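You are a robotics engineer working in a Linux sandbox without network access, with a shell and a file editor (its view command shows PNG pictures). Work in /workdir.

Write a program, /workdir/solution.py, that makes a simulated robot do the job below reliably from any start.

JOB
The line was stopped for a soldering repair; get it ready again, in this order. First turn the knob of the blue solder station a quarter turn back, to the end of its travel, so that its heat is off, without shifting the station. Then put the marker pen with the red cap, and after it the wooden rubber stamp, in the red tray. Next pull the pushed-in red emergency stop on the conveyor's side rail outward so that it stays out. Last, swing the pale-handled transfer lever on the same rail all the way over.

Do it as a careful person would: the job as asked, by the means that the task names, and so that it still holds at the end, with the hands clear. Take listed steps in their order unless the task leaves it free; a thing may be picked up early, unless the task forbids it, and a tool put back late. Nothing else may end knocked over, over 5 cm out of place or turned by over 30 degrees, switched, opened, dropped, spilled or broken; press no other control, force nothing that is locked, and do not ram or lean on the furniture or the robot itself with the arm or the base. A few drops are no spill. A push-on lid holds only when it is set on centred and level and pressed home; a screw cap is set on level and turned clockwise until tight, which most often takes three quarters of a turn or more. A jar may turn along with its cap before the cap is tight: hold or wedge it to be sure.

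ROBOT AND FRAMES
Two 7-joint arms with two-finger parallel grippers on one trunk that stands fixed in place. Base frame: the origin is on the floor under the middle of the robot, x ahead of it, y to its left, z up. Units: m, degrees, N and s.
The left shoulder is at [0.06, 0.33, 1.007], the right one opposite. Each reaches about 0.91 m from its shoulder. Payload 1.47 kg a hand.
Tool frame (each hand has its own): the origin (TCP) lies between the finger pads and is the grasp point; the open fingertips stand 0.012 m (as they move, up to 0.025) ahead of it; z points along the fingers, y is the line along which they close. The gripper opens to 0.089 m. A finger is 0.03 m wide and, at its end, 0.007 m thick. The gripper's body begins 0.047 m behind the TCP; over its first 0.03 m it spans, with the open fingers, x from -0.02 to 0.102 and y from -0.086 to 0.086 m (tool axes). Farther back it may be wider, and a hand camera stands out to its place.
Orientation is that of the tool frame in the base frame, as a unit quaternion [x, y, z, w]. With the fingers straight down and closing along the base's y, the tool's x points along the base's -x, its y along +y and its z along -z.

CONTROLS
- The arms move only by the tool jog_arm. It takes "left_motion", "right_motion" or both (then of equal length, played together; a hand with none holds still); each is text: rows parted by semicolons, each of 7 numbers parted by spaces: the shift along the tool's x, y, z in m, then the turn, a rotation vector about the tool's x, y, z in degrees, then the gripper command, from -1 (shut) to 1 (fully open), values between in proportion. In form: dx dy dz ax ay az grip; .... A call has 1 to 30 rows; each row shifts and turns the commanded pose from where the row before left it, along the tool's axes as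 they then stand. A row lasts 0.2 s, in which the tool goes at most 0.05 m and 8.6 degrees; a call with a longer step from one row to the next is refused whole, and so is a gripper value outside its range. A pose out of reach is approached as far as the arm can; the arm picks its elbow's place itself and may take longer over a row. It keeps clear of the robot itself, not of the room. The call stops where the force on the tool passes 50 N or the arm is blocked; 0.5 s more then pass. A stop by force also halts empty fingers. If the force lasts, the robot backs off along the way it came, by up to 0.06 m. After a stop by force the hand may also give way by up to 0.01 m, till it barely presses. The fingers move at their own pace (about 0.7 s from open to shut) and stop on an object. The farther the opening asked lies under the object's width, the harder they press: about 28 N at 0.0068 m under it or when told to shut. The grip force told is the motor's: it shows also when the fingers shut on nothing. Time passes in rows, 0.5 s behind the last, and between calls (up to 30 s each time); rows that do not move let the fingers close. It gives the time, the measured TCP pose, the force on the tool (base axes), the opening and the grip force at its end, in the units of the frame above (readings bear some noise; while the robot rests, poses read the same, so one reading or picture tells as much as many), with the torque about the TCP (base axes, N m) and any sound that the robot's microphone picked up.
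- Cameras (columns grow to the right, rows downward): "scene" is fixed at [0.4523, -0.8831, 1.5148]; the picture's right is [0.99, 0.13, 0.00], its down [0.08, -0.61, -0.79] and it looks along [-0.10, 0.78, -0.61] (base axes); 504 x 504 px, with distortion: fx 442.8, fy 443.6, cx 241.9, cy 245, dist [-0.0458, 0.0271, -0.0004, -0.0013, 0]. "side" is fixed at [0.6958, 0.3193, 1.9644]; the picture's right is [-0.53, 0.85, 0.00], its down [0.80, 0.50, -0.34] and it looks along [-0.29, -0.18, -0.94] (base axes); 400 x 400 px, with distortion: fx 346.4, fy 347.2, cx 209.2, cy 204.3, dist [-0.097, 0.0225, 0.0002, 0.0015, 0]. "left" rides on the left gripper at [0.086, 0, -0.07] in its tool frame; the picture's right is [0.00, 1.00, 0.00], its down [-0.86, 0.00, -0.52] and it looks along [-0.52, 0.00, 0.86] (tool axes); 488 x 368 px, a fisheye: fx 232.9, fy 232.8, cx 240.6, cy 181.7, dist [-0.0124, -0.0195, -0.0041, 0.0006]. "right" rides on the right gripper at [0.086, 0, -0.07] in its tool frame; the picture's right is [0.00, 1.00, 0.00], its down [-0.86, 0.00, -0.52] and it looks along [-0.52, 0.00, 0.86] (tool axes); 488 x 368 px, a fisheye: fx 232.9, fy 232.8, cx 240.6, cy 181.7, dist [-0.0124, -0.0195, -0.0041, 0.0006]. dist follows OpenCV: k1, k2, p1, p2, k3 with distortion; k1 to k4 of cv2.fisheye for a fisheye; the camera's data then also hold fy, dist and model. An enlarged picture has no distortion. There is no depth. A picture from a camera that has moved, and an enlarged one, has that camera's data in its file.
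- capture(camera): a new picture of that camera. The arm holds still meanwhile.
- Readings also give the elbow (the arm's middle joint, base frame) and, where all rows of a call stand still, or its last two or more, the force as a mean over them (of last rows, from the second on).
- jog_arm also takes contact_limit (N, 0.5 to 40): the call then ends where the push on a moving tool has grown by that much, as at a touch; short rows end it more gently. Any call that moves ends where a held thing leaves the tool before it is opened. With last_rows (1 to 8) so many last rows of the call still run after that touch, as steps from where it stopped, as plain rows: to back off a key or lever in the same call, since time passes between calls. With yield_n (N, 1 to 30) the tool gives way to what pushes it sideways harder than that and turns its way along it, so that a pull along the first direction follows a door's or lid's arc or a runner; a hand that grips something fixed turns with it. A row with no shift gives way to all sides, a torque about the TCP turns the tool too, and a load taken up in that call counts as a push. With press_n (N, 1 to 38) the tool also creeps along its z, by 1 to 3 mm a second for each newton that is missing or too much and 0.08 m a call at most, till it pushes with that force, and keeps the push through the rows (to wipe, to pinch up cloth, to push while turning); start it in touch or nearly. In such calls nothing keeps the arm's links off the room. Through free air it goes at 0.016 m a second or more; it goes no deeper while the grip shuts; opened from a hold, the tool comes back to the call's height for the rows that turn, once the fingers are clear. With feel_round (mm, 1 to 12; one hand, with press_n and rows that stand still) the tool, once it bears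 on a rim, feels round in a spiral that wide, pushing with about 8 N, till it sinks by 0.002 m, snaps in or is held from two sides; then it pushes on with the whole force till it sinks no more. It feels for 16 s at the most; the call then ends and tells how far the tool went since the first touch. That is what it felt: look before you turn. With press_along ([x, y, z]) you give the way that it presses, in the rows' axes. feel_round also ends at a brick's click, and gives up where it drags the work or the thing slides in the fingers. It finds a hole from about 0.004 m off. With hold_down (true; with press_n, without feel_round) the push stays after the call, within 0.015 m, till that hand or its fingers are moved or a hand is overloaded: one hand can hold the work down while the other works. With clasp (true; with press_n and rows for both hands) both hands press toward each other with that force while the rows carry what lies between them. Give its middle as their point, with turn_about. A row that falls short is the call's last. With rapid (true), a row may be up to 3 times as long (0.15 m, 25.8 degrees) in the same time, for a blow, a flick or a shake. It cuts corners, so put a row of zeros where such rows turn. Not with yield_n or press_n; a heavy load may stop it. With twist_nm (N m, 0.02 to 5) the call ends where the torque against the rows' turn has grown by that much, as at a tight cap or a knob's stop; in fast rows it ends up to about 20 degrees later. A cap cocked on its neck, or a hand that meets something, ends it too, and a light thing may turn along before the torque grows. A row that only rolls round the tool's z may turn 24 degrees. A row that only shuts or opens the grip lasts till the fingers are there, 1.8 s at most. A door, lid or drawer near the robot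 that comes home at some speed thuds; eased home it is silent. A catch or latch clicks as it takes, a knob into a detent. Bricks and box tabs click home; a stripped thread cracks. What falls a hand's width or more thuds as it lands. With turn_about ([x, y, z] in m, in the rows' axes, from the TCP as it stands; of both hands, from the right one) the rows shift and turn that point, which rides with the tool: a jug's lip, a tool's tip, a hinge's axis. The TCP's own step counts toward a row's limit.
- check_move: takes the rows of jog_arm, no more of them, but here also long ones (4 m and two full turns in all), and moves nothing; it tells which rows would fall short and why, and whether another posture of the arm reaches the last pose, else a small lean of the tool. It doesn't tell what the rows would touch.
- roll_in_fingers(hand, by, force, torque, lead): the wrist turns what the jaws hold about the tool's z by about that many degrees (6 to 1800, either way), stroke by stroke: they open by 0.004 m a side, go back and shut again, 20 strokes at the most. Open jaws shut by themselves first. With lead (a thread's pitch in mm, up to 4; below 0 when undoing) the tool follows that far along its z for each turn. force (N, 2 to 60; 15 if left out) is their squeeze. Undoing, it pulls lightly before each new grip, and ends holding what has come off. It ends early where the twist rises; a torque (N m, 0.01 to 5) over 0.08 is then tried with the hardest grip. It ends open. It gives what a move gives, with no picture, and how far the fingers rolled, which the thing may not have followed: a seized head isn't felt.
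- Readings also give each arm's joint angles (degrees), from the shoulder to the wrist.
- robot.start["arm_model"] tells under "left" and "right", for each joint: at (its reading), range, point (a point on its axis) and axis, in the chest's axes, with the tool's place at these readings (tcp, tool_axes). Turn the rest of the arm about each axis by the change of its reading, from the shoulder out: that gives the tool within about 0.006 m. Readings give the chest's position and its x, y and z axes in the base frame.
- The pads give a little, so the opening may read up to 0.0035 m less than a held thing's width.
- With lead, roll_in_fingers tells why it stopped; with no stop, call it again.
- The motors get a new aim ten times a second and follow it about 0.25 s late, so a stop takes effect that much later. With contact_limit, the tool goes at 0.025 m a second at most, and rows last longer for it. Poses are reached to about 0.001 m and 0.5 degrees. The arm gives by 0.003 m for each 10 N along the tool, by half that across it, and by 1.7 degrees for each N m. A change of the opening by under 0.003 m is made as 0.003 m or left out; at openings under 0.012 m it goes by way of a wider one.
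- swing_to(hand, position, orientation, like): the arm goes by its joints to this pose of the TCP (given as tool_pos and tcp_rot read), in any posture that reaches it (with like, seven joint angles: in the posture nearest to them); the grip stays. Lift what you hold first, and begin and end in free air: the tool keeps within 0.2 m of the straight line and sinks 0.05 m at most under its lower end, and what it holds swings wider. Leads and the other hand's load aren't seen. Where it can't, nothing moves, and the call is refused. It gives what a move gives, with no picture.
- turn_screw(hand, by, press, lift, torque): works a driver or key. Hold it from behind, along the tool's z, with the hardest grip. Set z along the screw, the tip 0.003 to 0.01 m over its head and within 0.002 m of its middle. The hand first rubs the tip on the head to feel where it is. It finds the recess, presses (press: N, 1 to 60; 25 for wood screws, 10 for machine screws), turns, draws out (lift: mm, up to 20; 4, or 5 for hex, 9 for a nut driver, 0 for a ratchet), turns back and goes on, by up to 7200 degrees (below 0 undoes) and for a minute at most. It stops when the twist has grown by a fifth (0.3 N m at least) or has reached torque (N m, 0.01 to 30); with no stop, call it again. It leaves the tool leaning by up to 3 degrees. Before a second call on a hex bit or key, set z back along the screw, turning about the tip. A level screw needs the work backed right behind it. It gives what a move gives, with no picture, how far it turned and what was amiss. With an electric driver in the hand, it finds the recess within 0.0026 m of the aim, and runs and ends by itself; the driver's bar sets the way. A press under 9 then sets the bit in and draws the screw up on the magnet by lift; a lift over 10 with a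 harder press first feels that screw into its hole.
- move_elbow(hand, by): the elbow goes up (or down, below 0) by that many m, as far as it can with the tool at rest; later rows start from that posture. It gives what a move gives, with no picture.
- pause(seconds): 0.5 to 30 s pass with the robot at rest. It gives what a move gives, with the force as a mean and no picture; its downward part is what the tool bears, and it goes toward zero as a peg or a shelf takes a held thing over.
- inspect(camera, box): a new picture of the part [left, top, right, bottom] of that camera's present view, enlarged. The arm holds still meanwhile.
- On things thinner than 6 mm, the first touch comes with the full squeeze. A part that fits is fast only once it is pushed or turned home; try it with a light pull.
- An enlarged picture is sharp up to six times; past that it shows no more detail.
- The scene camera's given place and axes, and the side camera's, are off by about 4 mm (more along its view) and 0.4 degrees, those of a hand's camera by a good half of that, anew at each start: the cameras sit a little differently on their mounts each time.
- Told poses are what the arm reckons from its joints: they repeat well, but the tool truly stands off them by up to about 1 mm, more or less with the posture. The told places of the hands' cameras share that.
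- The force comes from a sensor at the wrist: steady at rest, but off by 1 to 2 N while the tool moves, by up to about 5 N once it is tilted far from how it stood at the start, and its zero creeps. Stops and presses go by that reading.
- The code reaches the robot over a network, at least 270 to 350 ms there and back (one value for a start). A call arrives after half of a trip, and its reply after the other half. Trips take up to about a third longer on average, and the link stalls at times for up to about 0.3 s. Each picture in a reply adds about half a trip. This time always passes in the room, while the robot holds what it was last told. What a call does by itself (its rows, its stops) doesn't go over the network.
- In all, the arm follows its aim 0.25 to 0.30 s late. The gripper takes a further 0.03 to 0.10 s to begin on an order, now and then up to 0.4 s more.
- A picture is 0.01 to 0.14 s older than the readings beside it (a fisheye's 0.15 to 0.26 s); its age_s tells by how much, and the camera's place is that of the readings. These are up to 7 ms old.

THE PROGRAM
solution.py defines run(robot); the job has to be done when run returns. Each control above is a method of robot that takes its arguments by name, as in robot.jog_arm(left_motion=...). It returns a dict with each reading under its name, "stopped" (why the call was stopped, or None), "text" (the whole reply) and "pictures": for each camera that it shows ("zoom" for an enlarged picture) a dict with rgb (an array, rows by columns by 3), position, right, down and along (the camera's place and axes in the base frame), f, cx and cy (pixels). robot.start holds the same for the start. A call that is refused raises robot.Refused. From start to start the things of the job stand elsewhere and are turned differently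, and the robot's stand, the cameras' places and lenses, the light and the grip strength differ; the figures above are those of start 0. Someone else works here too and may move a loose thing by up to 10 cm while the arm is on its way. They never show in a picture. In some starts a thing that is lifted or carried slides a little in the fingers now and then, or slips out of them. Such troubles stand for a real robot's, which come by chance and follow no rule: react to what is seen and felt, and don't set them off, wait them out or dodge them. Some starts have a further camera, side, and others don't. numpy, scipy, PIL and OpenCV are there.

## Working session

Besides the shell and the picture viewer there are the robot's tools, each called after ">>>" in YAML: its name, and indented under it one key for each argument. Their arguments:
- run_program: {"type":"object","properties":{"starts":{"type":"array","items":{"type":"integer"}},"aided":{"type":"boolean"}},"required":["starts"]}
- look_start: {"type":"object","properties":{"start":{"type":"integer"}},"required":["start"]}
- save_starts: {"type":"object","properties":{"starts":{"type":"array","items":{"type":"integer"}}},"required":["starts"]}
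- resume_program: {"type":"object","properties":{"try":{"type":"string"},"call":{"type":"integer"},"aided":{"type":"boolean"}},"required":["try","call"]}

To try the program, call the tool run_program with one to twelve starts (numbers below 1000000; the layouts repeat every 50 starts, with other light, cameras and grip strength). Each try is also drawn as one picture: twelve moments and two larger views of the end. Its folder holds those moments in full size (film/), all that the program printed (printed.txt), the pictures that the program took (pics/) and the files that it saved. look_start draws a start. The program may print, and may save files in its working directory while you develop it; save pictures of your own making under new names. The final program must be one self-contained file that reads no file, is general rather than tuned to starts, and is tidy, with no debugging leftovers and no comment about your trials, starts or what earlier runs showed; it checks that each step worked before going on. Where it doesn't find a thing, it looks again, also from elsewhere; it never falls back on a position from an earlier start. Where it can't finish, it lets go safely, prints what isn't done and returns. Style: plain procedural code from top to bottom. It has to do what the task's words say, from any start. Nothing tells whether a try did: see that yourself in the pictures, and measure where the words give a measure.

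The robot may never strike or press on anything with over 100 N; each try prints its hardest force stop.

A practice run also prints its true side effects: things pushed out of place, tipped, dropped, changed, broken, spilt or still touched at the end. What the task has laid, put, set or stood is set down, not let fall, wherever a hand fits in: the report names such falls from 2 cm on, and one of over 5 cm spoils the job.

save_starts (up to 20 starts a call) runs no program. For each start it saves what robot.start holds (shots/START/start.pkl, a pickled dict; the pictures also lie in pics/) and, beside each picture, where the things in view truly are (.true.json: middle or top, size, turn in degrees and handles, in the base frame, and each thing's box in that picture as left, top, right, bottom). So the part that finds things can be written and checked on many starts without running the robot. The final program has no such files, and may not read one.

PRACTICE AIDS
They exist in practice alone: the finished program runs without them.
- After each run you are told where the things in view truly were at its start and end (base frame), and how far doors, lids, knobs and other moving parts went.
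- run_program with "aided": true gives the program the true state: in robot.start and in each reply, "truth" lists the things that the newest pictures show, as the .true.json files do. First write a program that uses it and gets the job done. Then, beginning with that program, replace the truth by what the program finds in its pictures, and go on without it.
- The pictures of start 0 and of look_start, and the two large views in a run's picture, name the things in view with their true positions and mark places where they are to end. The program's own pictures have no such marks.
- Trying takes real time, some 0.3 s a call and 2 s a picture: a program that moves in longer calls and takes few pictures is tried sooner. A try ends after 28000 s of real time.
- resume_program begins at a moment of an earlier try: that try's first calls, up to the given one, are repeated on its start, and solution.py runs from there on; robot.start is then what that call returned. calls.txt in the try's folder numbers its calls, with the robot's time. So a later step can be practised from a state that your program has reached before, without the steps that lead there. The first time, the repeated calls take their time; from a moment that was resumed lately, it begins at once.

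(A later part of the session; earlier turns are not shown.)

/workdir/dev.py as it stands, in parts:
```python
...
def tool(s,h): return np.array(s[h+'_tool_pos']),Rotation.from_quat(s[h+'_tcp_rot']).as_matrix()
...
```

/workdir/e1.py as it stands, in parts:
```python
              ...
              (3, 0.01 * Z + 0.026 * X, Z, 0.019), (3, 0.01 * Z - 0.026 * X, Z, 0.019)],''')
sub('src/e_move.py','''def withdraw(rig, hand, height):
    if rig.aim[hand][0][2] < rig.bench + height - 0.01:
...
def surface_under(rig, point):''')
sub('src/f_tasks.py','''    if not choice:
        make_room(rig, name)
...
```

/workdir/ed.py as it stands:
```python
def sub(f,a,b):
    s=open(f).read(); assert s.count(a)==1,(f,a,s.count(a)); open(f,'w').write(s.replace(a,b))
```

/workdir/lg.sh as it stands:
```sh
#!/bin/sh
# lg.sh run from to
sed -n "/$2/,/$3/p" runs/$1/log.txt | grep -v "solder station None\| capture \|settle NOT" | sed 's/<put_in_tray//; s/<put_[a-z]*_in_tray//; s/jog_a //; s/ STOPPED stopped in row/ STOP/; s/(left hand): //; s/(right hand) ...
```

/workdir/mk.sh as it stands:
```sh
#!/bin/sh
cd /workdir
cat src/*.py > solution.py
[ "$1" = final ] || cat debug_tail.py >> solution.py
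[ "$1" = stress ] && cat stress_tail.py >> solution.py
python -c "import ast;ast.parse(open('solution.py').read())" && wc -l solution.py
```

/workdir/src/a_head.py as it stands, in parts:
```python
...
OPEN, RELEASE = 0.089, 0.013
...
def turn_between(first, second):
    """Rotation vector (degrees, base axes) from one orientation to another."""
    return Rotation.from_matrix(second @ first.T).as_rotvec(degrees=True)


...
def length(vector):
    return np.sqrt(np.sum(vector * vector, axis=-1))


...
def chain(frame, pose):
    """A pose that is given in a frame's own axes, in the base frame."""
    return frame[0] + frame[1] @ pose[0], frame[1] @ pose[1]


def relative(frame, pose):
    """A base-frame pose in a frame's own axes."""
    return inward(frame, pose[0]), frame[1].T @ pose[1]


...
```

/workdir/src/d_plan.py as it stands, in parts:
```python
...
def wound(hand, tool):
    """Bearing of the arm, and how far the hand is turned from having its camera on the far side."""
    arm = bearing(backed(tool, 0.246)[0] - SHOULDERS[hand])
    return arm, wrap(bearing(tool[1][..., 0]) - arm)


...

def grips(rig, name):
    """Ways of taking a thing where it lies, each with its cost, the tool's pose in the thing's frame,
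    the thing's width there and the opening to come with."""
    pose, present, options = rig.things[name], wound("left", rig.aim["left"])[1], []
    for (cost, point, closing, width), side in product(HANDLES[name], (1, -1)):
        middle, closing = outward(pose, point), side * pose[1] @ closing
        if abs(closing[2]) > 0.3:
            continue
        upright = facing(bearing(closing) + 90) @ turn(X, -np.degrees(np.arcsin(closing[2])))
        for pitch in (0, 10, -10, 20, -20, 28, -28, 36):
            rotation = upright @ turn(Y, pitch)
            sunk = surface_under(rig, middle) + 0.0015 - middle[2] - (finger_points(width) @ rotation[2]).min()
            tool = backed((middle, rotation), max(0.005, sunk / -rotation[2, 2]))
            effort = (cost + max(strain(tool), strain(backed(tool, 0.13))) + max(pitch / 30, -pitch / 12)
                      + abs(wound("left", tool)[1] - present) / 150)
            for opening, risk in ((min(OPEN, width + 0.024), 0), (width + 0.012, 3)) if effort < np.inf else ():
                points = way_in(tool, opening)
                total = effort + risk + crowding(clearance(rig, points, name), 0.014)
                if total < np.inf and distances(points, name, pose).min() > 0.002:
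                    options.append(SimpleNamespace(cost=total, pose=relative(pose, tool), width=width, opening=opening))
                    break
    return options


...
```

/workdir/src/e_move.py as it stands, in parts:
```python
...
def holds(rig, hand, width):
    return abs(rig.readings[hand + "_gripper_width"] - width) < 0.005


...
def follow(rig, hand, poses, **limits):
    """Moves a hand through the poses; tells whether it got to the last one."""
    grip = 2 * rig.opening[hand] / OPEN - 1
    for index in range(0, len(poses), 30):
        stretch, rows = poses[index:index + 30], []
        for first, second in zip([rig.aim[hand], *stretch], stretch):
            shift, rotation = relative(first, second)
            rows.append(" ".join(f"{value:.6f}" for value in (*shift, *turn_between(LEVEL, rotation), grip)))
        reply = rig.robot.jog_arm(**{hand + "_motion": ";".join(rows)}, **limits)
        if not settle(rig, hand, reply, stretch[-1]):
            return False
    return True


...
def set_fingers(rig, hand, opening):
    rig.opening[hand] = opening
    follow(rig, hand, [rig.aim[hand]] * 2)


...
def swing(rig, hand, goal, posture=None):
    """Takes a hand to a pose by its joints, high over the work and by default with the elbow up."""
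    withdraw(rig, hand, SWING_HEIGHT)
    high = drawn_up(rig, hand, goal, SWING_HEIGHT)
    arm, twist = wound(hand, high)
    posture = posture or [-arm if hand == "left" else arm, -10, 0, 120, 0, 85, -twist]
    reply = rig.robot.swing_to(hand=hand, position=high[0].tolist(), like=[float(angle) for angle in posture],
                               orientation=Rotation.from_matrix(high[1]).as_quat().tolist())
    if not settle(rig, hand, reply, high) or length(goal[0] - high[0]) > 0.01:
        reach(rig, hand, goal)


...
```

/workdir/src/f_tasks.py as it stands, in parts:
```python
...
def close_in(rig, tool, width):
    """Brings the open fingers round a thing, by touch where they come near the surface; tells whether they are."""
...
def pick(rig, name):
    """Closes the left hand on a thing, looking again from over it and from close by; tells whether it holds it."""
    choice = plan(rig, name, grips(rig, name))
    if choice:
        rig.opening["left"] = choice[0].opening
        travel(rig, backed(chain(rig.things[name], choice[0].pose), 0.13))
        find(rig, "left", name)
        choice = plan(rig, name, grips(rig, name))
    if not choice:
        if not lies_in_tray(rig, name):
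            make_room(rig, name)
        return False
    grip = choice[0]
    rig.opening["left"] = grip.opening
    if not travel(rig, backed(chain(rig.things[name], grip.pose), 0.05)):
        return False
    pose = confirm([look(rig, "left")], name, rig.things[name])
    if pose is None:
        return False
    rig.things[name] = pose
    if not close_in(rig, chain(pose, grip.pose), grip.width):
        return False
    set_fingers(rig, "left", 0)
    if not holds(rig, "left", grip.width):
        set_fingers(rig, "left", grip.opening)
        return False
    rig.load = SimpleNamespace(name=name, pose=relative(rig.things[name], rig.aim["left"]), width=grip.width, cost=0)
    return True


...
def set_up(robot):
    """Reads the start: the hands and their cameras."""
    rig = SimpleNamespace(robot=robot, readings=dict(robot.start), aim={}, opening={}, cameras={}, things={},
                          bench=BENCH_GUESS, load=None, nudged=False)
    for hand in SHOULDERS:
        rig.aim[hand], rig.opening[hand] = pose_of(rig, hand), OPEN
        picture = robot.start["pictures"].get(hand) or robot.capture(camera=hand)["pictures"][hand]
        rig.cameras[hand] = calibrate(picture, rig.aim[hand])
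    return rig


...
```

View /workdir/v/a.png

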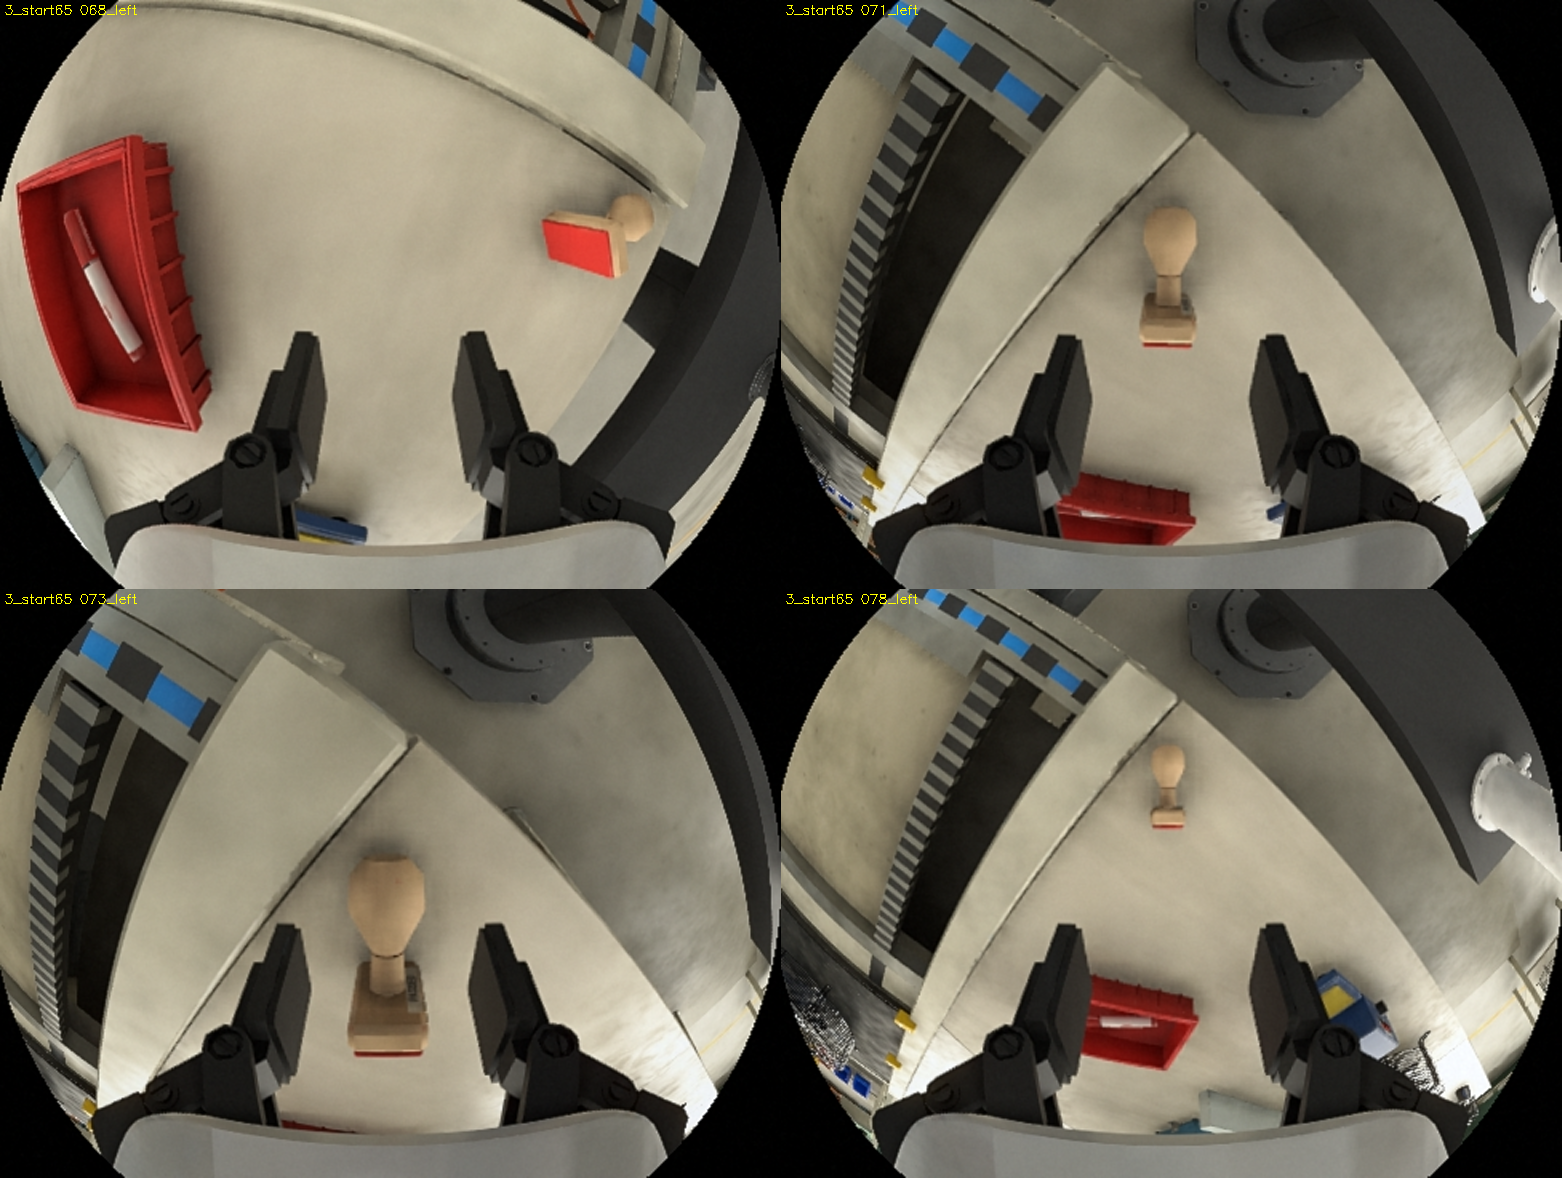

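```bash
cd /workdir && cat > e2.py <<'EOF'
from ed import sub
sub('src/e_move.py','''    grip = 2 * rig.opening[hand] / OPEN - 1
''','''    grip = min(1, 2 * rig.opening[hand] / OPEN - 1)
''')
sub('src/e_move.py','''    posture = posture or [-arm if hand == "left" else arm, -10, 0, 120, 0, 85, -twist]
''','''    side = 1 if hand == "left" else -1
    posture = posture or [-side * arm, -10, 0, 120, 0, 85, side * twist]
''')
sub('src/d_plan.py','''def grips(rig, name):''','''def wariness(rig, tool):
    """Cost of a grip that is like one that has already missed or met something on its way in."""
    return sum(max(0, 6 - length(tool[0] - miss[0]) / 0.005 - length(turn_between(miss[1], tool[1])) / 20)
               for miss in rig.misses)


def grips(rig, name):''')
sub('src/d_plan.py','''                      + abs(wound("left", tool)[1] - present) / 150)''','''                      + abs(wound("left", tool)[1] - present) / 150 + wariness(rig, tool))''')
sub('src/f_tasks.py','''    rig.things[name] = pose
    if not close_in(rig, chain(pose, grip.pose), grip.width):
        return False
    set_fingers(rig, "left", 0)
    if not holds(rig, "left", grip.width):
        set_fingers(rig, "left", grip.opening)
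        return False
    rig.load = SimpleNamespace(name=name, pose=relative(rig.things[name], rig.aim["left"]), width=grip.width, cost=0)
    return True
''','''    rig.things[name], tool = pose, chain(pose, grip.pose)
    if close_in(rig, tool, grip.width):
        set_fingers(rig, "left", 0)
        if holds(rig, "left", grip.width):
            held = relative(rig.things[name], rig.aim["left"])
            rig.load = SimpleNamespace(name=name, pose=held, width=grip.width, cost=0)
            return True
        set_fingers(rig, "left", grip.opening)
    rig.misses.append(tool)
    return False
''')
sub('src/f_tasks.py','''load=None, nudged=False)''','''load=None, misses=[], nudged=False)''')
sub('p3.py','''load=None,''','''load=None,misses=[],''')
EOF
python e2.py && ./mk.sh && ./lg.sh 013_start64 "Done: turn" "Done: put the stamp" j | grep -v "confirm\|spot\|plan" | cut -c1-230
```

```text
1334 solution.py
Done: turn the heat off
 22 t 48.7 l r10 withdraw<swing p[0.341, 0.6922, 1.0636] F[-0.1, -0.4, -0.3] w0.0888 J[2, 40, -97, 92, 55, 116, 93] TRUTH tray=[[0.75, 0.325, 0.769], -81.0]
 23 t 52.3 l swing r1 swing p[0.5238, 0.2054, 1.0623] F[0.1, -0.1, -0.1] w0.0888 J[-24, -26, 34, 133, 24, 40, -18] TRUTH tray=[[0.75, 0.325, 0.79], -81.0, 0]
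 25 t 59.9 l r23 travel<pick p[0.4542, 0.2051, 0.9194] F[0.1, 0.1, -0.1] w0.0416 J[-55, -21, 68, 132, 23, 58, 66]
 27 t 63.0 l r6 travel<pick p[0.4534, 0.2061, 0.8397] F[0.1, -0.3, 0.0] w0.0416 J[-78, -11, 95, 139, 17, 42, 72]
 29 t 67.8 l r18 close_in<pick p[0.4541, 0.2061, 0.7889] F[0.1, 0.1, 0.0] w0.0416 J[-97, -20, 116, 139, 32, 36, 62] STOP 16 touch 
 30 t 69.0 l r1 close_in<pick p[0.4538, 0.206, 0.7922] F[-0.2, -0.4, -0.5] w0.0416 J[-96, -19, 115, 139, 31, 36, 63]
 31 t 70.7 l r2 set_fingers<pick p[0.4539, 0.206, 0.7922] F[-0.1, -0.4, -0.3] w0.0168 J[-96, -19, 115, 139, 31, 36, 63] TRUTH pen=[[0.453, 0.208, 0.774], -112.0, 1]
 32 t 76.1 l r22 travel<deliver p[0.7635, 0.3286, 0.8658] F[-0.1, -0.3, -0.2] w0.0000 J[-153, -55, 133, 68, 44, 63, 59] STOP 22 the held thing left the tool;  TRUTH pen=[[0.789, 0.332, 0.779], -81.0, 36]
 33 t 77.6 l r2 set_fingers<let_go p[0.7634, 0.3284, 0.8658] F[-0.2, -0.4, -0.2] w0.0300 J[-153, -55, 133, 68, 44, 63, 59]
 34 t 78.9 l r2 withdraw p[0.7546, 0.3308, 0.9154] F[-0.1, -0.2, -0.4] w0.0300 J[-152, -51, 130, 68, 42, 68, 59]
Done: put the marker in the tray
 36 t 85.7 l r22 travel<pick p[0.6108, 0.1099, 0.9589] F[0.1, 0.1, -0.1] w0.0548 J[-128, -29, 141, 86, 19, 72, -5]
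 38 t 90.6 l r6 travel<pick p[0.6084, 0.1088, 0.8785] F[0.3, -0.3, 0.3] w0.0548 J[-129, -33, 143, 93, 22, 61, -9]
 40 t 94.7 l r13 close_in<pick p[0.6084, 0.1089, 0.8291] F[-0.2, -0.3, 0.0] w0.0548 J[-130, -37, 145, 96, 25, 55, -8]
 41 t 96.4 l r2 set_fingers<pick p[0.6085, 0.1092, 0.829] F[-0.2, 0.0, 0.4] w0.0317 J[-130, -37, 145, 96, 25, 55, -8] TRUTH stamp=[[0.607, 0.11, 0.803], -136.0, 0]
 42 t100.9 l r17 travel<deliver p[0.722, 0.3508, 0.8995] F[0.3, -0.2, -0.6] w0.0300 J[-156, -51, 134, 65, 35, 77, 22] TRUTH stamp=[[0.71, 0.342, 0.853], -94.0, 3]
       look IN HAND off by (tool axes) [-15.   -0.7  20.5] yaw -81 vs -95.0 tilt 3
 44 t105.0 l r15 lower<deliver p[0.7225, 0.3497, 0.854] F[0.5, -0.5, 0.1] w0.0300 J[-156, -53, 137, 69, 35, 71, 21] STOP 12 touch TRUTH stamp=[[0.711, 0.341, 0.808], -95.0, 2]
 45 t106.8 l r4 withdraw<deliver p[0.7218, 0.3504, 0.9352] F[0.2, -0.4, -0.6] w0.0300 J[-157, -50, 134, 60, 34, 82, 23] TRUTH stamp=[[0.71, 0.341, 0.889], -95.0, 2]
       look IN HAND off by (tool axes) [-15.   -0.2  20.2] yaw -81 vs -95.0 tilt 2
 47 t109.4 l r4 travel<deliver p[0.7222, 0.349, 0.8989] F[0.5, -0.1, -0.6] w0.0300 J[-157, -51, 136, 65, 34, 77, 22] TRUTH stamp=[[0.71, 0.34, 0.853], -95.0, 2]
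       look IN HAND off by (tool axes) [-15.1  -0.8  19.9] yaw -81 vs -95.0 tilt 2
 49 t113.5 l r15 lower<deliver p[0.7213, 0.3507, 0.8537] F[0.0, -0.2, 0.6] w0.0300 J[-156, -53, 136, 69, 36, 71, 20] STOP 12 touch TRUTH stamp=[[0.709, 0.342, 0.808], -95.0, 1]
 50 t115.2 l r4 withdraw<deliver p[0.7215, 0.3509, 0.9355] F[0.0, -0.4, -0.7] w0.0300 J[-157, -50, 133, 60, 35, 82, 22] TRUTH stamp=[[0.71, 0.342, 0.889], -94.0, 2]
       look IN HAND off by (tool axes) [-14.4  -0.4  20.5] yaw -81 vs -95.0 tilt 2
 52 t117.8 l r4 travel<deliver p[0.7223, 0.3498, 0.8988] F[0.2, -0.2, -0.3] w0.0300 J[-156, -51, 135, 65, 34, 77, 22] TRUTH stamp=[[0.711, 0.341, 0.853], -95.0, 2]
       look IN HAND off by (tool axes) [-14.2  -0.3  19.8] yaw -81 vs -95.0 tilt 2
 54 t122.0 l r15 lower<deliver p[0.7236, 0.3498, 0.8539] F[-0.2, -0.4, 0.4] w0.0300 J[-155, -54, 135, 68, 37, 72, 21] STOP 13 touch TRUTH stamp=[[0.712, 0.341, 0.808], -94.0, 1]
 55 t123.7 l r4 withdraw<deliver p[0.7226, 0.3497, 0.9353] F[0.4, -0.3, -0.6] w0.0300 J[-157, -51, 132, 60, 36, 82, 23] TRUTH stamp=[[0.711, 0.341, 0.889], -94.0, 1]
       look IN HAND off by (tool axes) [-14.5  -0.8  20.3] yaw -80 vs -94.0 tilt 1
 57 t128.3 l r15 travel<put_back<deliver p[0.6076, 0.1089, 0.8694] F[-0.1, -0.1, -0.8] w0.0300 J[-126, -35, 141, 94, 24, 60, -8] TRUTH stamp=[[0.593, 0.113, 0.823], -149.0, 1]
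 58 t130.6 l r9 lower<put_back<deliver p[0.6082, 0.1095, 0.8498] F[0.0, -0.1, 0.2] w0.0300 J[-126, -36, 141, 95, 26, 58, -9] STOP 7 touch TRUTH stamp=[[0.594, 0.114, 0.804], -149.0, 1]
 59 t132.1 l r2 set_fingers<let_go p[0.6073, 0.1089, 0.85] F[0.0, -0.3, -0.2] w0.0439 J[-126, -36, 141, 95, 26, 58, -9] TRUTH stamp=[[0.593, 0.115, 0.803], -149.0, 0]
 60 t133.7 l r3 withdraw p[0.6074, 0.1089, 0.915] F[0.2, -0.5, -0.4] w0.0439 J[-124, -32, 137, 91, 24, 66, -7]
 62 t137.5 l r6 travel<pick p[0.5943, 0.1113, 0.959] F[0.0, -0.4, -0.3] w0.0548 J[-125, -27, 139, 90, 18, 71, -23]
 64 t141.6 l r6 travel<pick p[0.5944, 0.1105, 0.8788] F[0.5, 0.1, 0.2] w0.0548 J[-126, -31, 141, 97, 22, 60, -25]
 66 t145.8 l r13 close_in<pick p[0.5932, 0.1118, 0.8284] F[-0.3, -0.2, -0.1] w0.0548 J[-127, -35, 143, 100, 25, 54, -24]
 67 t148.0 l r2 set_fingers<pick p[0.5934, 0.1119, 0.8289] F[-0.1, -0.4, 0.2] w0.0317 J[-127, -35, 143, 100, 25, 54, -24] TRUTH stamp=[[0.592, 0.113, 0.803], -149.0, 0]
 68 t152.9 l r19 travel<deliver p[0.7234, 0.3505, 0.8985] F[0.4, -0.2, -0.6] w0.0317 J[-155, -53, 132, 64, 37, 78, 20] TRUTH stamp=[[0.722, 0.35, 0.873], -80.0, 0]
       look IN HAND off by (tool axes) [-1.3 -0.6 -0.5] yaw -82 vs -80.0 tilt 0
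 70 t157.6 l r15 lower<deliver p[0.7226, 0.3495, 0.8402] F[0.1, -0.3, -0.9] w0.0317 J[-155, -55, 134, 69, 39, 71, 19] TRUTH stamp=[[0.722, 0.349, 0.815], -79.0, 0]
 71 t160.6 l r25 lower<deliver p[0.723, 0.3497, 0.8332] F[0.2, -0.2, 0.3] w0.0317 J[-155, -56, 134, 69, 40, 70, 19] STOP 10 touch TRUTH stamp=[[0.722, 0.349, 0.808], -79.0, 0]
 72 t162.1 l r2 set_fingers<let_go p[0.723, 0.3497, 0.8333] F[0.2, -0.2, -0.2] w0.0436 J[-155, -56, 134, 69, 40, 70, 19] TRUTH stamp=[[0.722, 0.349, 0.807], -79.0, 0]
 73 t163.9 l r4 withdraw p[0.7229, 0.3494, 0.9153] F[0.0, 0.0, 0.4] w0.0436 J[-155, -52, 130, 62, 38, 80, 21]
 75 t167.4 l r6 withdraw<swing p[0.6913, 0.3482, 1.0651] F[0.1, -0.1, -0.2] w0.0436 J[-160, -45, 128, 46, 35, 100, 25]
 76 t171.4 l swing r1 swing p[0.5919, 0.472, 1.0652] F[0.0, -0.5, -0.2] w0.0436 J[-29, 2, 14, 103, 0, 60, 0]
Done: put the stamp in the tray
```

>>> run_program:
  starts: [65,66,67,68,69,100,101,102,103,104,105,106]
  aided: true

```text
start 65: the program ran to its end; ended at 179 s after 82 calls; force stops 0; side effects: none; picture: runs/014_start65/film.png
truly, at the start (base frame, m): solder station heat knob middle [0.43, 0.478, 0.793], turned to 90.0 degrees (shut 0.0, open 270.0); marker pen middle [0.368, 0.179, 0.774], turned -84.0 degrees; red reject tray top [0.723, 0.149, 0.769], turned 113.0 degrees; rubber stamp middle [0.422, 0.037, 0.803], turned -69.0 degrees; emergency stop middle [0.3, -0.48, 0.774], slid to 0.012 (shut 0.0, open 0.012); transfer lever middle [0.288, -0.26, 0.822], turned to 0.0 degrees (shut 0.0, open 50.0); solder station middle [0.512, 0.43, 0.833], turned -90.0 degrees; red reject tray middle [0.723, 0.149, 0.79], turned 113.0 degrees
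truly, at the end (base frame, m): solder station heat knob middle [0.43, 0.477, 0.793], turned to 0.0 degrees (shut 0.0, open 270.0); marker pen middle [0.711, 0.143, 0.778], turned -87.0 degrees; red reject tray top [0.723, 0.149, 0.769], turned 113.0 degrees; rubber stamp middle [0.763, 0.114, 0.807], turned -71.0 degrees; emergency stop middle [0.3, -0.48, 0.786], slid to 0.0 (shut 0.0, open 0.012); transfer lever middle [0.288, -0.166, 0.778], turned to 50.0 degrees (shut 0.0, open 50.0); solder station middle [0.511, 0.43, 0.833], turned -90.0 degrees; small axial fan middle [0.57, 0.82, 0.843], turned 110.0 degrees; fan impeller middle [0.57, 0.82, 0.811], turned to -0.0 degrees (shut 0.0, open 360.0)
truly, parts that move: solder station heat knob turns from 0 (shut) to 270 (open) degrees: 90 at the start, -0 to 90.1 on the way, 0 at the end; emergency stop slides from 0 (shut) to 12 (open) mm: 12 at the start, -0 to 12 on the way, 0 at the end; transfer lever turns from 0 (shut) to 50 (open) degrees: 0 at the start, 0 to 50 on the way, 50 at the end; fan impeller turns from 0 (shut) to 360 (open) degrees: -0 at the start, -0 to -0 on the way, -0 at the end

start 66: the program ran to its end; ended at 189 s after 89 calls; force stops 0; side effects: none; picture: runs/014_start66/film.png
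truly, at the start (base frame, m): solder station heat knob middle [0.43, 0.528, 0.793], turned to 90.0 degrees (shut 0.0, open 270.0); marker pen middle [0.39, 0.304, 0.774], turned 91.0 degrees; red reject tray top [0.829, 0.207, 0.769], turned 169.0 degrees; rubber stamp middle [0.677, 0.039, 0.803], turned 157.0 degrees; emergency stop middle [0.3, -0.43, 0.774], slid to 0.012 (shut 0.0, open 0.012); transfer lever middle [0.288, -0.21, 0.822], turned to 0.0 degrees (shut 0.0, open 50.0); solder station middle [0.512, 0.48, 0.833], turned -90.0 degrees
truly, at the end (base frame, m): solder station heat knob middle [0.43, 0.528, 0.793], turned to 0.0 degrees (shut 0.0, open 270.0); marker pen middle [0.817, 0.212, 0.777], turned 129.0 degrees; red reject tray top [0.829, 0.207, 0.769], turned 169.0 degrees; rubber stamp middle [0.777, 0.193, 0.807], turned 145.0 degrees; emergency stop middle [0.3, -0.43, 0.786], slid to -0.0 (shut 0.0, open 0.012); transfer lever middle [0.288, -0.116, 0.778], turned to 50.0 degrees (shut 0.0, open 50.0); solder station middle [0.512, 0.48, 0.833], turned -90.0 degrees; small axial fan middle [0.57, 0.87, 0.843], turned 110.0 degrees
truly, parts that move: solder station heat knob turns from 0 (shut) to 270 (open) degrees: 90 at the start, -0 to 90.1 on the way, 0 at the end; emergency stop slides from 0 (shut) to 12 (open) mm: 12 at the start, -0 to 12 on the way, -0 at the end; transfer lever turns from 0 (shut) to 50 (open) degrees: 0 at the start, 0 to 50 on the way, 50 at the end; fan impeller turns from 0 (shut) to 360 (open) degrees: -0 at the start, -0 to -0 on the way, -0 at the end

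start 67: the program ran to its end; ended at 166 s after 77 calls; force stops 0; side effects: none; picture: runs/014_start67/film.png
truly, at the start (base frame, m): solder station heat knob middle [0.43, 0.528, 0.793], turned to 90.0 degrees (shut 0.0, open 270.0); marker pen middle [0.56, 0.138, 0.774], turned -67.0 degrees; red reject tray top [0.824, 0.249, 0.769], turned 77.0 degrees; rubber stamp middle [0.433, 0.169, 0.803], turned 104.0 degrees; emergency stop middle [0.3, -0.43, 0.774], slid to 0.012 (shut 0.0, open 0.012); transfer lever middle [0.288, -0.21, 0.822], turned to 0.0 degrees (shut 0.0, open 50.0)
truly, at the end (base frame, m): solder station heat knob middle [0.43, 0.528, 0.793], turned to 0.0 degrees (shut 0.0, open 270.0); marker pen middle [0.823, 0.237, 0.778], turned 37.0 degrees; red reject tray top [0.824, 0.249, 0.769], turned 77.0 degrees; rubber stamp middle [0.813, 0.301, 0.807], turned 77.0 degrees; emergency stop middle [0.3, -0.43, 0.786], slid to 0.0 (shut 0.0, open 0.012); transfer lever middle [0.288, -0.116, 0.778], turned to 50.0 degrees (shut 0.0, open 50.0); solder station middle [0.512, 0.48, 0.833], turned -90.0 degrees; red reject tray middle [0.824, 0.249, 0.79], turned 77.0 degrees; small axial fan middle [0.57, 0.87, 0.843], turned 110.0 degrees
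truly, parts that move: solder station heat knob turns from 0 (shut) to 270 (open) degrees: 90 at the start, -0 to 90.3 on the way, 0 at the end; emergency stop slides from 0 (shut) to 12 (open) mm: 12 at the start, -0 to 12 on the way, 0 at the end; transfer lever turns from 0 (shut) to 50 (open) degrees: 0 at the start, 0 to 50 on the way, 50 at the end; fan impeller turns from 0 (shut) to 360 (open) degrees: -0 at the start, -0 to -0 on the way, -0 at the end

start 68: the program ran to its end; ended at 185 s after 88 calls; force stops 0; side effects: none; picture: runs/014_start68/film.png
truly, at the start (base frame, m): solder station heat knob middle [0.43, 0.528, 0.793], turned to 90.0 degrees (shut 0.0, open 270.0); marker pen middle [0.356, 0.315, 0.774], turned 106.0 degrees; red reject tray top [0.735, 0.34, 0.769], turned 96.0 degrees; rubber stamp middle [0.466, 0.238, 0.803], turned 134.0 degrees; emergency stop middle [0.3, -0.43, 0.774], slid to 0.012 (shut 0.0, open 0.012); transfer lever middle [0.288, -0.21, 0.822], turned to 0.0 degrees (shut 0.0, open 50.0); solder station middle [0.512, 0.48, 0.833], turned -90.0 degrees
truly, at the end (base frame, m): solder station heat knob middle [0.43, 0.527, 0.793], turned to 0.0 degrees (shut 0.0, open 270.0); marker pen middle [0.747, 0.341, 0.779], turned 76.0 degrees; red reject tray top [0.735, 0.34, 0.769], turned 96.0 degrees; rubber stamp middle [0.708, 0.368, 0.807], turned -109.0 degrees; emergency stop middle [0.3, -0.43, 0.786], slid to 0.0001 (shut 0.0, open 0.012); transfer lever middle [0.288, -0.116, 0.778], turned to 50.0 degrees (shut 0.0, open 50.0); solder station middle [0.512, 0.48, 0.833], turned -90.0 degrees; red reject tray middle [0.735, 0.34, 0.79], turned 96.0 degrees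; small axial fan middle [0.57, 0.87, 0.843], turned 110.0 degrees
truly, parts that move: solder station heat knob turns from 0 (shut) to 270 (open) degrees: 90 at the start, -0 to 90 on the way, 0 at the end; emergency stop slides from 0 (shut) to 12 (open) mm: 12 at the start, -0 to 12 on the way, 0.1 at the end; transfer lever turns from 0 (shut) to 50 (open) degrees: 0 at the start, 0 to 50 on the way, 50 at the end; fan impeller turns from 0 (shut) to 360 (open) degrees: -0 at the start, -0 to -0 on the way, -0 at the end

start 69: the program ran to its end; ended at 173 s after 79 calls; force stops 0; side effects: none; picture: runs/014_start69/film.png
truly, at the start (base frame, m): solder station heat knob middle [0.43, 0.478, 0.793], turned to 90.0 degrees (shut 0.0, open 270.0); marker pen middle [0.528, 0.125, 0.774], turned 124.0 degrees; red reject tray top [0.795, 0.211, 0.769], turned 31.0 degrees; rubber stamp middle [0.465, -0.006, 0.803], turned 146.0 degrees; emergency stop middle [0.3, -0.48, 0.774], slid to 0.012 (shut 0.0, open 0.012); transfer lever middle [0.288, -0.26, 0.822], turned to 0.0 degrees (shut 0.0, open 50.0)
truly, at the end (base frame, m): solder station heat knob middle [0.43, 0.477, 0.793], turned to 0.0 degrees (shut 0.0, open 270.0); marker pen middle [0.803, 0.202, 0.778], turned -168.0 degrees; red reject tray top [0.795, 0.211, 0.769], turned 31.0 degrees; rubber stamp middle [0.795, 0.239, 0.807], turned -179.0 degrees; emergency stop middle [0.3, -0.48, 0.786], slid to 0.0 (shut 0.0, open 0.012); transfer lever middle [0.288, -0.166, 0.778], turned to 50.0 degrees (shut 0.0, open 50.0); solder station middle [0.512, 0.43, 0.833], turned -90.0 degrees; small axial fan middle [0.57, 0.82, 0.843], turned 110.0 degrees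; fan impeller middle [0.57, 0.82, 0.811], turned to -0.0 degrees (shut 0.0, open 360.0); red reject tray middle [0.795, 0.211, 0.79], turned 31.0 degrees
truly, parts that move: solder station heat knob turns from 0 (shut) to 270 (open) degrees: 90 at the start, -0 to 90 on the way, 0 at the end; emergency stop slides from 0 (shut) to 12 (open) mm: 12 at the start, -0 to 12 on the way, 0 at the end; transfer lever turns from 0 (shut) to 50 (open) degrees: 0 at the start, 0 to 50 on the way, 50 at the end; fan impeller turns from 0 (shut) to 360 (open) degrees: -0 at the start, -0 to -0 on the way, -0 at the end

start 100: the program ran to its end; ended at 167 s after 78 calls; force stops 0; side effects: none; picture: runs/014_start100/film.png
truly, at the start (base frame, m): solder station heat knob middle [0.48, 0.528, 0.793], turned to 90.0 degrees (shut 0.0, open 270.0); marker pen middle [0.534, 0.295, 0.774], turned 163.0 degrees; red reject tray top [0.807, 0.266, 0.769], turned 82.0 degrees; rubber stamp middle [0.484, 0.13, 0.803], turned 78.0 degrees; emergency stop middle [0.35, -0.43, 0.774], slid to 0.012 (shut 0.0, open 0.012); transfer lever middle [0.338, -0.21, 0.822], turned to 0.0 degrees (shut 0.0, open 50.0); solder station middle [0.562, 0.48, 0.833], turned -90.0 degrees
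truly, at the end (base frame, m): solder station heat knob middle [0.48, 0.527, 0.793], turned to 0.0 degrees (shut 0.0, open 270.0); marker pen middle [0.805, 0.253, 0.778], turned 122.0 degrees; red reject tray top [0.807, 0.266, 0.769], turned 82.0 degrees; rubber stamp middle [0.823, 0.314, 0.807], turned 141.0 degrees; emergency stop middle [0.35, -0.43, 0.786], slid to -0.0 (shut 0.0, open 0.012); transfer lever middle [0.338, -0.116, 0.778], turned to 50.0 degrees (shut 0.0, open 50.0); solder station middle [0.562, 0.48, 0.833], turned -90.0 degrees; red reject tray middle [0.807, 0.266, 0.79], turned 82.0 degrees; small axial fan middle [0.62, 0.87, 0.843], turned 110.0 degrees
truly, parts that move: solder station heat knob turns from 0 (shut) to 270 (open) degrees: 90 at the start, -0 to 90.3 on the way, 0 at the end; emergency stop slides from 0 (shut) to 12 (open) mm: 12 at the start, -0 to 12 on the way, -0 at the end; transfer lever turns from 0 (shut) to 50 (open) degrees: 0 at the start, 0 to 50 on the way, 50 at the end; fan impeller turns from 0 (shut) to 360 (open) degrees: -0 at the start, -0 to -0 on the way, -0 at the end

start 101: the program ran to its end; ended at 164 s after 77 calls; force stops 0; side effects: none; picture: runs/014_start101/film.png
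truly, at the start (base frame, m): solder station heat knob middle [0.48, 0.528, 0.793], turned to 90.0 degrees (shut 0.0, open 270.0); marker pen middle [0.452, 0.246, 0.774], turned 2.0 degrees; red reject tray top [0.759, 0.115, 0.769], turned -167.0 degrees; rubber stamp middle [0.492, 0.054, 0.803], turned -169.0 degrees; emergency stop middle [0.35, -0.43, 0.774], slid to 0.012 (shut 0.0, open 0.012); transfer lever middle [0.338, -0.21, 0.822], turned to 0.0 degrees (shut 0.0, open 50.0); red reject tray middle [0.759, 0.115, 0.79], turned -167.0 degrees; solder station middle [0.562, 0.48, 0.833], turned -90.0 degrees
truly, at the end (base frame, m): solder station heat knob middle [0.48, 0.527, 0.793], turned to 0.0 degrees (shut 0.0, open 270.0); marker pen middle [0.745, 0.11, 0.778], turned -27.0 degrees; red reject tray top [0.759, 0.115, 0.769], turned -167.0 degrees; rubber stamp middle [0.715, 0.082, 0.807], turned 164.0 degrees; emergency stop middle [0.35, -0.43, 0.786], slid to 0.0 (shut 0.0, open 0.012); transfer lever middle [0.338, -0.116, 0.778], turned to 50.0 degrees (shut 0.0, open 50.0); solder station middle [0.562, 0.48, 0.833], turned -90.0 degrees; small axial fan middle [0.62, 0.87, 0.843], turned 110.0 degrees
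truly, parts that move: solder station heat knob turns from 0 (shut) to 270 (open) degrees: 90 at the start, -0 to 90.2 on the way, 0 at the end; emergency stop slides from 0 (shut) to 12 (open) mm: 12 at the start, -0 to 12 on the way, 0 at the end; transfer lever turns from 0 (shut) to 50 (open) degrees: 0 at the start, 0 to 50 on the way, 50 at the end; fan impeller turns from 0 (shut) to 360 (open) degrees: -0 at the start, -0 to -0 on the way, -0 at the end

start 102: the program ran to its end; ended at 204 s after 89 calls; force stops 0; side effects: none; picture: runs/014_start102/film.png
truly, at the start (base frame, m): solder station heat knob middle [0.431, 0.528, 0.793], turned to 90.0 degrees (shut 0.0, open 270.0); marker pen middle [0.368, 0.127, 0.774], turned 124.0 degrees; red reject tray top [0.853, 0.193, 0.769], turned -141.0 degrees; rubber stamp middle [0.496, 0.169, 0.803], turned 6.0 degrees; emergency stop middle [0.3, -0.43, 0.774], slid to 0.012 (shut 0.0, open 0.012); transfer lever middle [0.288, -0.21, 0.822], turned to 0.0 degrees (shut 0.0, open 50.0); solder station middle [0.512, 0.48, 0.833], turned -90.0 degrees
truly, at the end (base frame, m): solder station heat knob middle [0.43, 0.527, 0.793], turned to 0.0 degrees (shut 0.0, open 270.0); marker pen middle [0.843, 0.183, 0.778], turned 179.0 degrees; red reject tray top [0.853, 0.192, 0.769], turned -141.0 degrees; rubber stamp middle [0.889, 0.243, 0.785], turned 165.0 degrees; emergency stop middle [0.3, -0.43, 0.786], slid to 0.0001 (shut 0.0, open 0.012); transfer lever middle [0.288, -0.117, 0.778], turned to 50.0 degrees (shut 0.0, open 50.0); solder station middle [0.511, 0.48, 0.833], turned -90.0 degrees; small axial fan middle [0.57, 0.87, 0.843], turned 110.0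 degrees
truly, parts that move: solder station heat knob turns from 0 (shut) to 270 (open) degrees: 90 at the start, -0 to 90.2 on the way, 0 at the end; emergency stop slides from 0 (shut) to 12 (open) mm: 12 at the start, -0 to 12 on the way, 0.1 at the end; transfer lever turns from 0 (shut) to 50 (open) degrees: 0 at the start, 0 to 50 on the way, 50 at the end; fan impeller turns from 0 (shut) to 360 (open) degrees: -0 at the start, -0 to -0 on the way, -0 at the end

start 103: the program ran to its end; ended at 177 s after 83 calls; force stops 0; side effects: none; picture: runs/014_start103/film.png
truly, at the start (base frame, m): solder station heat knob middle [0.431, 0.578, 0.793], turned to 90.0 degrees (shut 0.0, open 270.0); marker pen middle [0.455, 0.273, 0.774], turned -157.0 degrees; red reject tray top [0.716, 0.492, 0.769], turned -19.0 degrees; rubber stamp middle [0.511, 0.114, 0.803], turned 138.0 degrees; emergency stop middle [0.3, -0.38, 0.774], slid to 0.012 (shut 0.0, open 0.012); transfer lever middle [0.288, -0.16, 0.822], turned to 0.0 degrees (shut 0.0, open 50.0); solder station middle [0.512, 0.53, 0.833], turned -90.0 degrees
truly, at the end (base frame, m): solder station heat knob middle [0.43, 0.577, 0.793], turned to 0.0 degrees (shut 0.0, open 270.0); marker pen middle [0.715, 0.482, 0.778], turned -178.0 degrees; red reject tray top [0.716, 0.492, 0.769], turned -19.0 degrees; rubber stamp middle [0.676, 0.53, 0.807], turned 162.0 degrees; emergency stop middle [0.3, -0.38, 0.786], slid to 0.0001 (shut 0.0, open 0.012); transfer lever middle [0.288, -0.067, 0.779], turned to 49.9 degrees (shut 0.0, open 50.0); solder station middle [0.512, 0.53, 0.833], turned -90.0 degrees; red reject tray middle [0.716, 0.492, 0.79],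 turned -19.0 degrees
truly, parts that move: solder station heat knob turns from 0 (shut) to 270 (open) degrees: 90 at the start, -0 to 90.2 on the way, 0 at the end; emergency stop slides from 0 (shut) to 12 (open) mm: 12 at the start, 0.1 to 12 on the way, 0.1 at the end; transfer lever turns from 0 (shut) to 50 (open) degrees: 0 at the start, 0 to 49.9 on the way, 49.9 at the end; fan impeller turns from 0 (shut) to 360 (open) degrees: -0 at the start, -0 to -0 on the way, -0 at the end

start 104: the program ran to its end; ended at 165 s after 78 calls; force stops 0; side effects: none; picture: runs/014_start104/film.png
truly, at the start (base frame, m): solder station heat knob middle [0.381, 0.578, 0.793], turned to 90.0 degrees (shut 0.0, open 270.0); marker pen middle [0.364, 0.096, 0.774], turned 153.0 degrees; red reject tray top [0.679, 0.22, 0.769], turned -29.0 degrees; rubber stamp middle [0.574, 0.063, 0.803], turned -104.0 degrees; emergency stop middle [0.25, -0.38, 0.774], slid to 0.012 (shut 0.0, open 0.012); transfer lever middle [0.238, -0.16, 0.822], turned to 0.0 degrees (shut 0.0, open 50.0); red reject tray middle [0.679, 0.22, 0.79], turned -29.0 degrees; solder station middle [0.462, 0.53, 0.833], turned -90.0 degrees
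truly, at the end (base frame, m): solder station heat knob middle [0.38, 0.577, 0.793], turned to 0.0 degrees (shut 0.0, open 270.0); marker pen middle [0.687, 0.23, 0.778], turned 171.0 degrees; red reject tray top [0.679, 0.22, 0.769], turned -29.0 degrees; rubber stamp middle [0.711, 0.176, 0.807], turned -34.0 degrees; emergency stop middle [0.25, -0.38, 0.786], slid to 0.0001 (shut 0.0, open 0.012); transfer lever middle [0.238, -0.067, 0.778], turned to 50.0 degrees (shut 0.0, open 50.0); solder station middle [0.462, 0.53, 0.833], turned -90.0 degrees; red reject tray middle [0.679, 0.22, 0.79], turned -29.0 degrees
truly, parts that move: solder station heat knob turns from 0 (shut) to 270 (open) degrees: 90 at the start, -0 to 90.2 on the way, 0 at the end; emergency stop slides from 0 (shut) to 12 (open) mm: 12 at the start, 0 to 12 on the way, 0.1 at the end; transfer lever turns from 0 (shut) to 50 (open) degrees: 0 at the start, 0 to 50 on the way, 50 at the end; fan impeller turns from 0 (shut) to 360 (open) degrees: -0 at the start, -0 to -0 on the way, -0 at the end

start 105: the program ran to its end; ended at 167 s after 77 calls; force stops 0; side effects: none; picture: runs/014_start105/film.png
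truly, at the start (base frame, m): solder station heat knob middle [0.381, 0.528, 0.793], turned to 90.0 degrees (shut 0.0, open 270.0); marker pen middle [0.46, 0.165, 0.774], turned -6.0 degrees; red reject tray top [0.668, 0.093, 0.769], turned 155.0 degrees; rubber stamp middle [0.5, 0.053, 0.803], turned 60.0 degrees; emergency stop middle [0.25, -0.43, 0.774], slid to 0.012 (shut 0.0, open 0.012); transfer lever middle [0.238, -0.21, 0.822], turned to 0.0 degrees (shut 0.0, open 50.0); red reject tray middle [0.668, 0.093, 0.79], turned 155.0 degrees; solder station middle [0.462, 0.48, 0.833], turned -90.0 degrees
truly, at the end (base frame, m): solder station heat knob middle [0.38, 0.527, 0.793], turned to 0.0 degrees (shut 0.0, open 270.0); marker pen middle [0.664, 0.08, 0.778], turned -5.0 degrees; red reject tray top [0.668, 0.093, 0.769], turned 155.0 degrees; rubber stamp middle [0.638, 0.139, 0.807], turned 143.0 degrees; emergency stop middle [0.25, -0.43, 0.786], slid to 0.0001 (shut 0.0, open 0.012); transfer lever middle [0.238, -0.117, 0.778], turned to 50.0 degrees (shut 0.0, open 50.0); solder station middle [0.461, 0.48, 0.833], turned -90.0 degrees
truly, parts that move: solder station heat knob turns from 0 (shut) to 270 (open) degrees: 90 at the start, -0 to 90.3 on the way, 0 at the end; emergency stop slides from 0 (shut) to 12 (open) mm: 12 at the start, -0 to 12 on the way, 0.1 at the end; transfer lever turns from 0 (shut) to 50 (open) degrees: 0 at the start, 0 to 50 on the way, 50 at the end; fan impeller turns from 0 (shut) to 360 (open) degrees: -0 at the start, -0 to -0 on the way, -0 at the end

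start 106: the program ran to its end; ended at 167 s after 79 calls; force stops 0; side effects: none; picture: runs/014_start106/film.png
truly, at the start (base frame, m): solder station heat knob middle [0.38, 0.478, 0.793], turned to 90.0 degrees (shut 0.0, open 270.0); marker pen middle [0.398, 0.263, 0.774], turned 179.0 degrees; red reject tray top [0.805, 0.14, 0.769], turned -161.0 degrees; rubber stamp middle [0.697, -0.021, 0.803], turned -54.0 degrees; emergency stop middle [0.25, -0.48, 0.774], slid to 0.012 (shut 0.0, open 0.012); transfer lever middle [0.238, -0.26, 0.822], turned to 0.0 degrees (shut 0.0, open 50.0); solder station middle [0.462, 0.43, 0.833], turned -90.0 degrees
truly, at the end (base frame, m): solder station heat knob middle [0.379, 0.477, 0.793], turned to 0.0 degrees (shut 0.0, open 270.0); marker pen middle [0.793, 0.138, 0.778], turned 159.0 degrees; red reject tray top [0.805, 0.14, 0.769], turned -161.0 degrees; rubber stamp middle [0.85, 0.169, 0.807], turned -42.0 degrees; emergency stop middle [0.25, -0.48, 0.786], slid to 0.0001 (shut 0.0, open 0.012); transfer lever middle [0.238, -0.166, 0.778], turned to 50.0 degrees (shut 0.0, open 50.0); solder station middle [0.461, 0.43, 0.833], turned -90.0 degrees; small axial fan middle [0.52, 0.82, 0.843], turned 110.0 degrees; fan impeller middle [0.52, 0.82, 0.811], turned to -0.0 degrees (shut 0.0, open 360.0)
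truly, parts that move: solder station heat knob turns from 0 (shut) to 270 (open) degrees: 90 at the start, -0 to 90.2 on the way, 0 at the end; emergency stop slides from 0 (shut) to 12 (open) mm: 12 at the start, -0 to 12 on the way, 0.1 at the end; transfer lever turns from 0 (shut) to 50 (open) degrees: 0 at the start, 0 to 50 on the way, 50 at the end; fan impeller turns from 0 (shut) to 360 (open) degrees: -0 at the start, -0 to -0 on the way, -0 at the end
```

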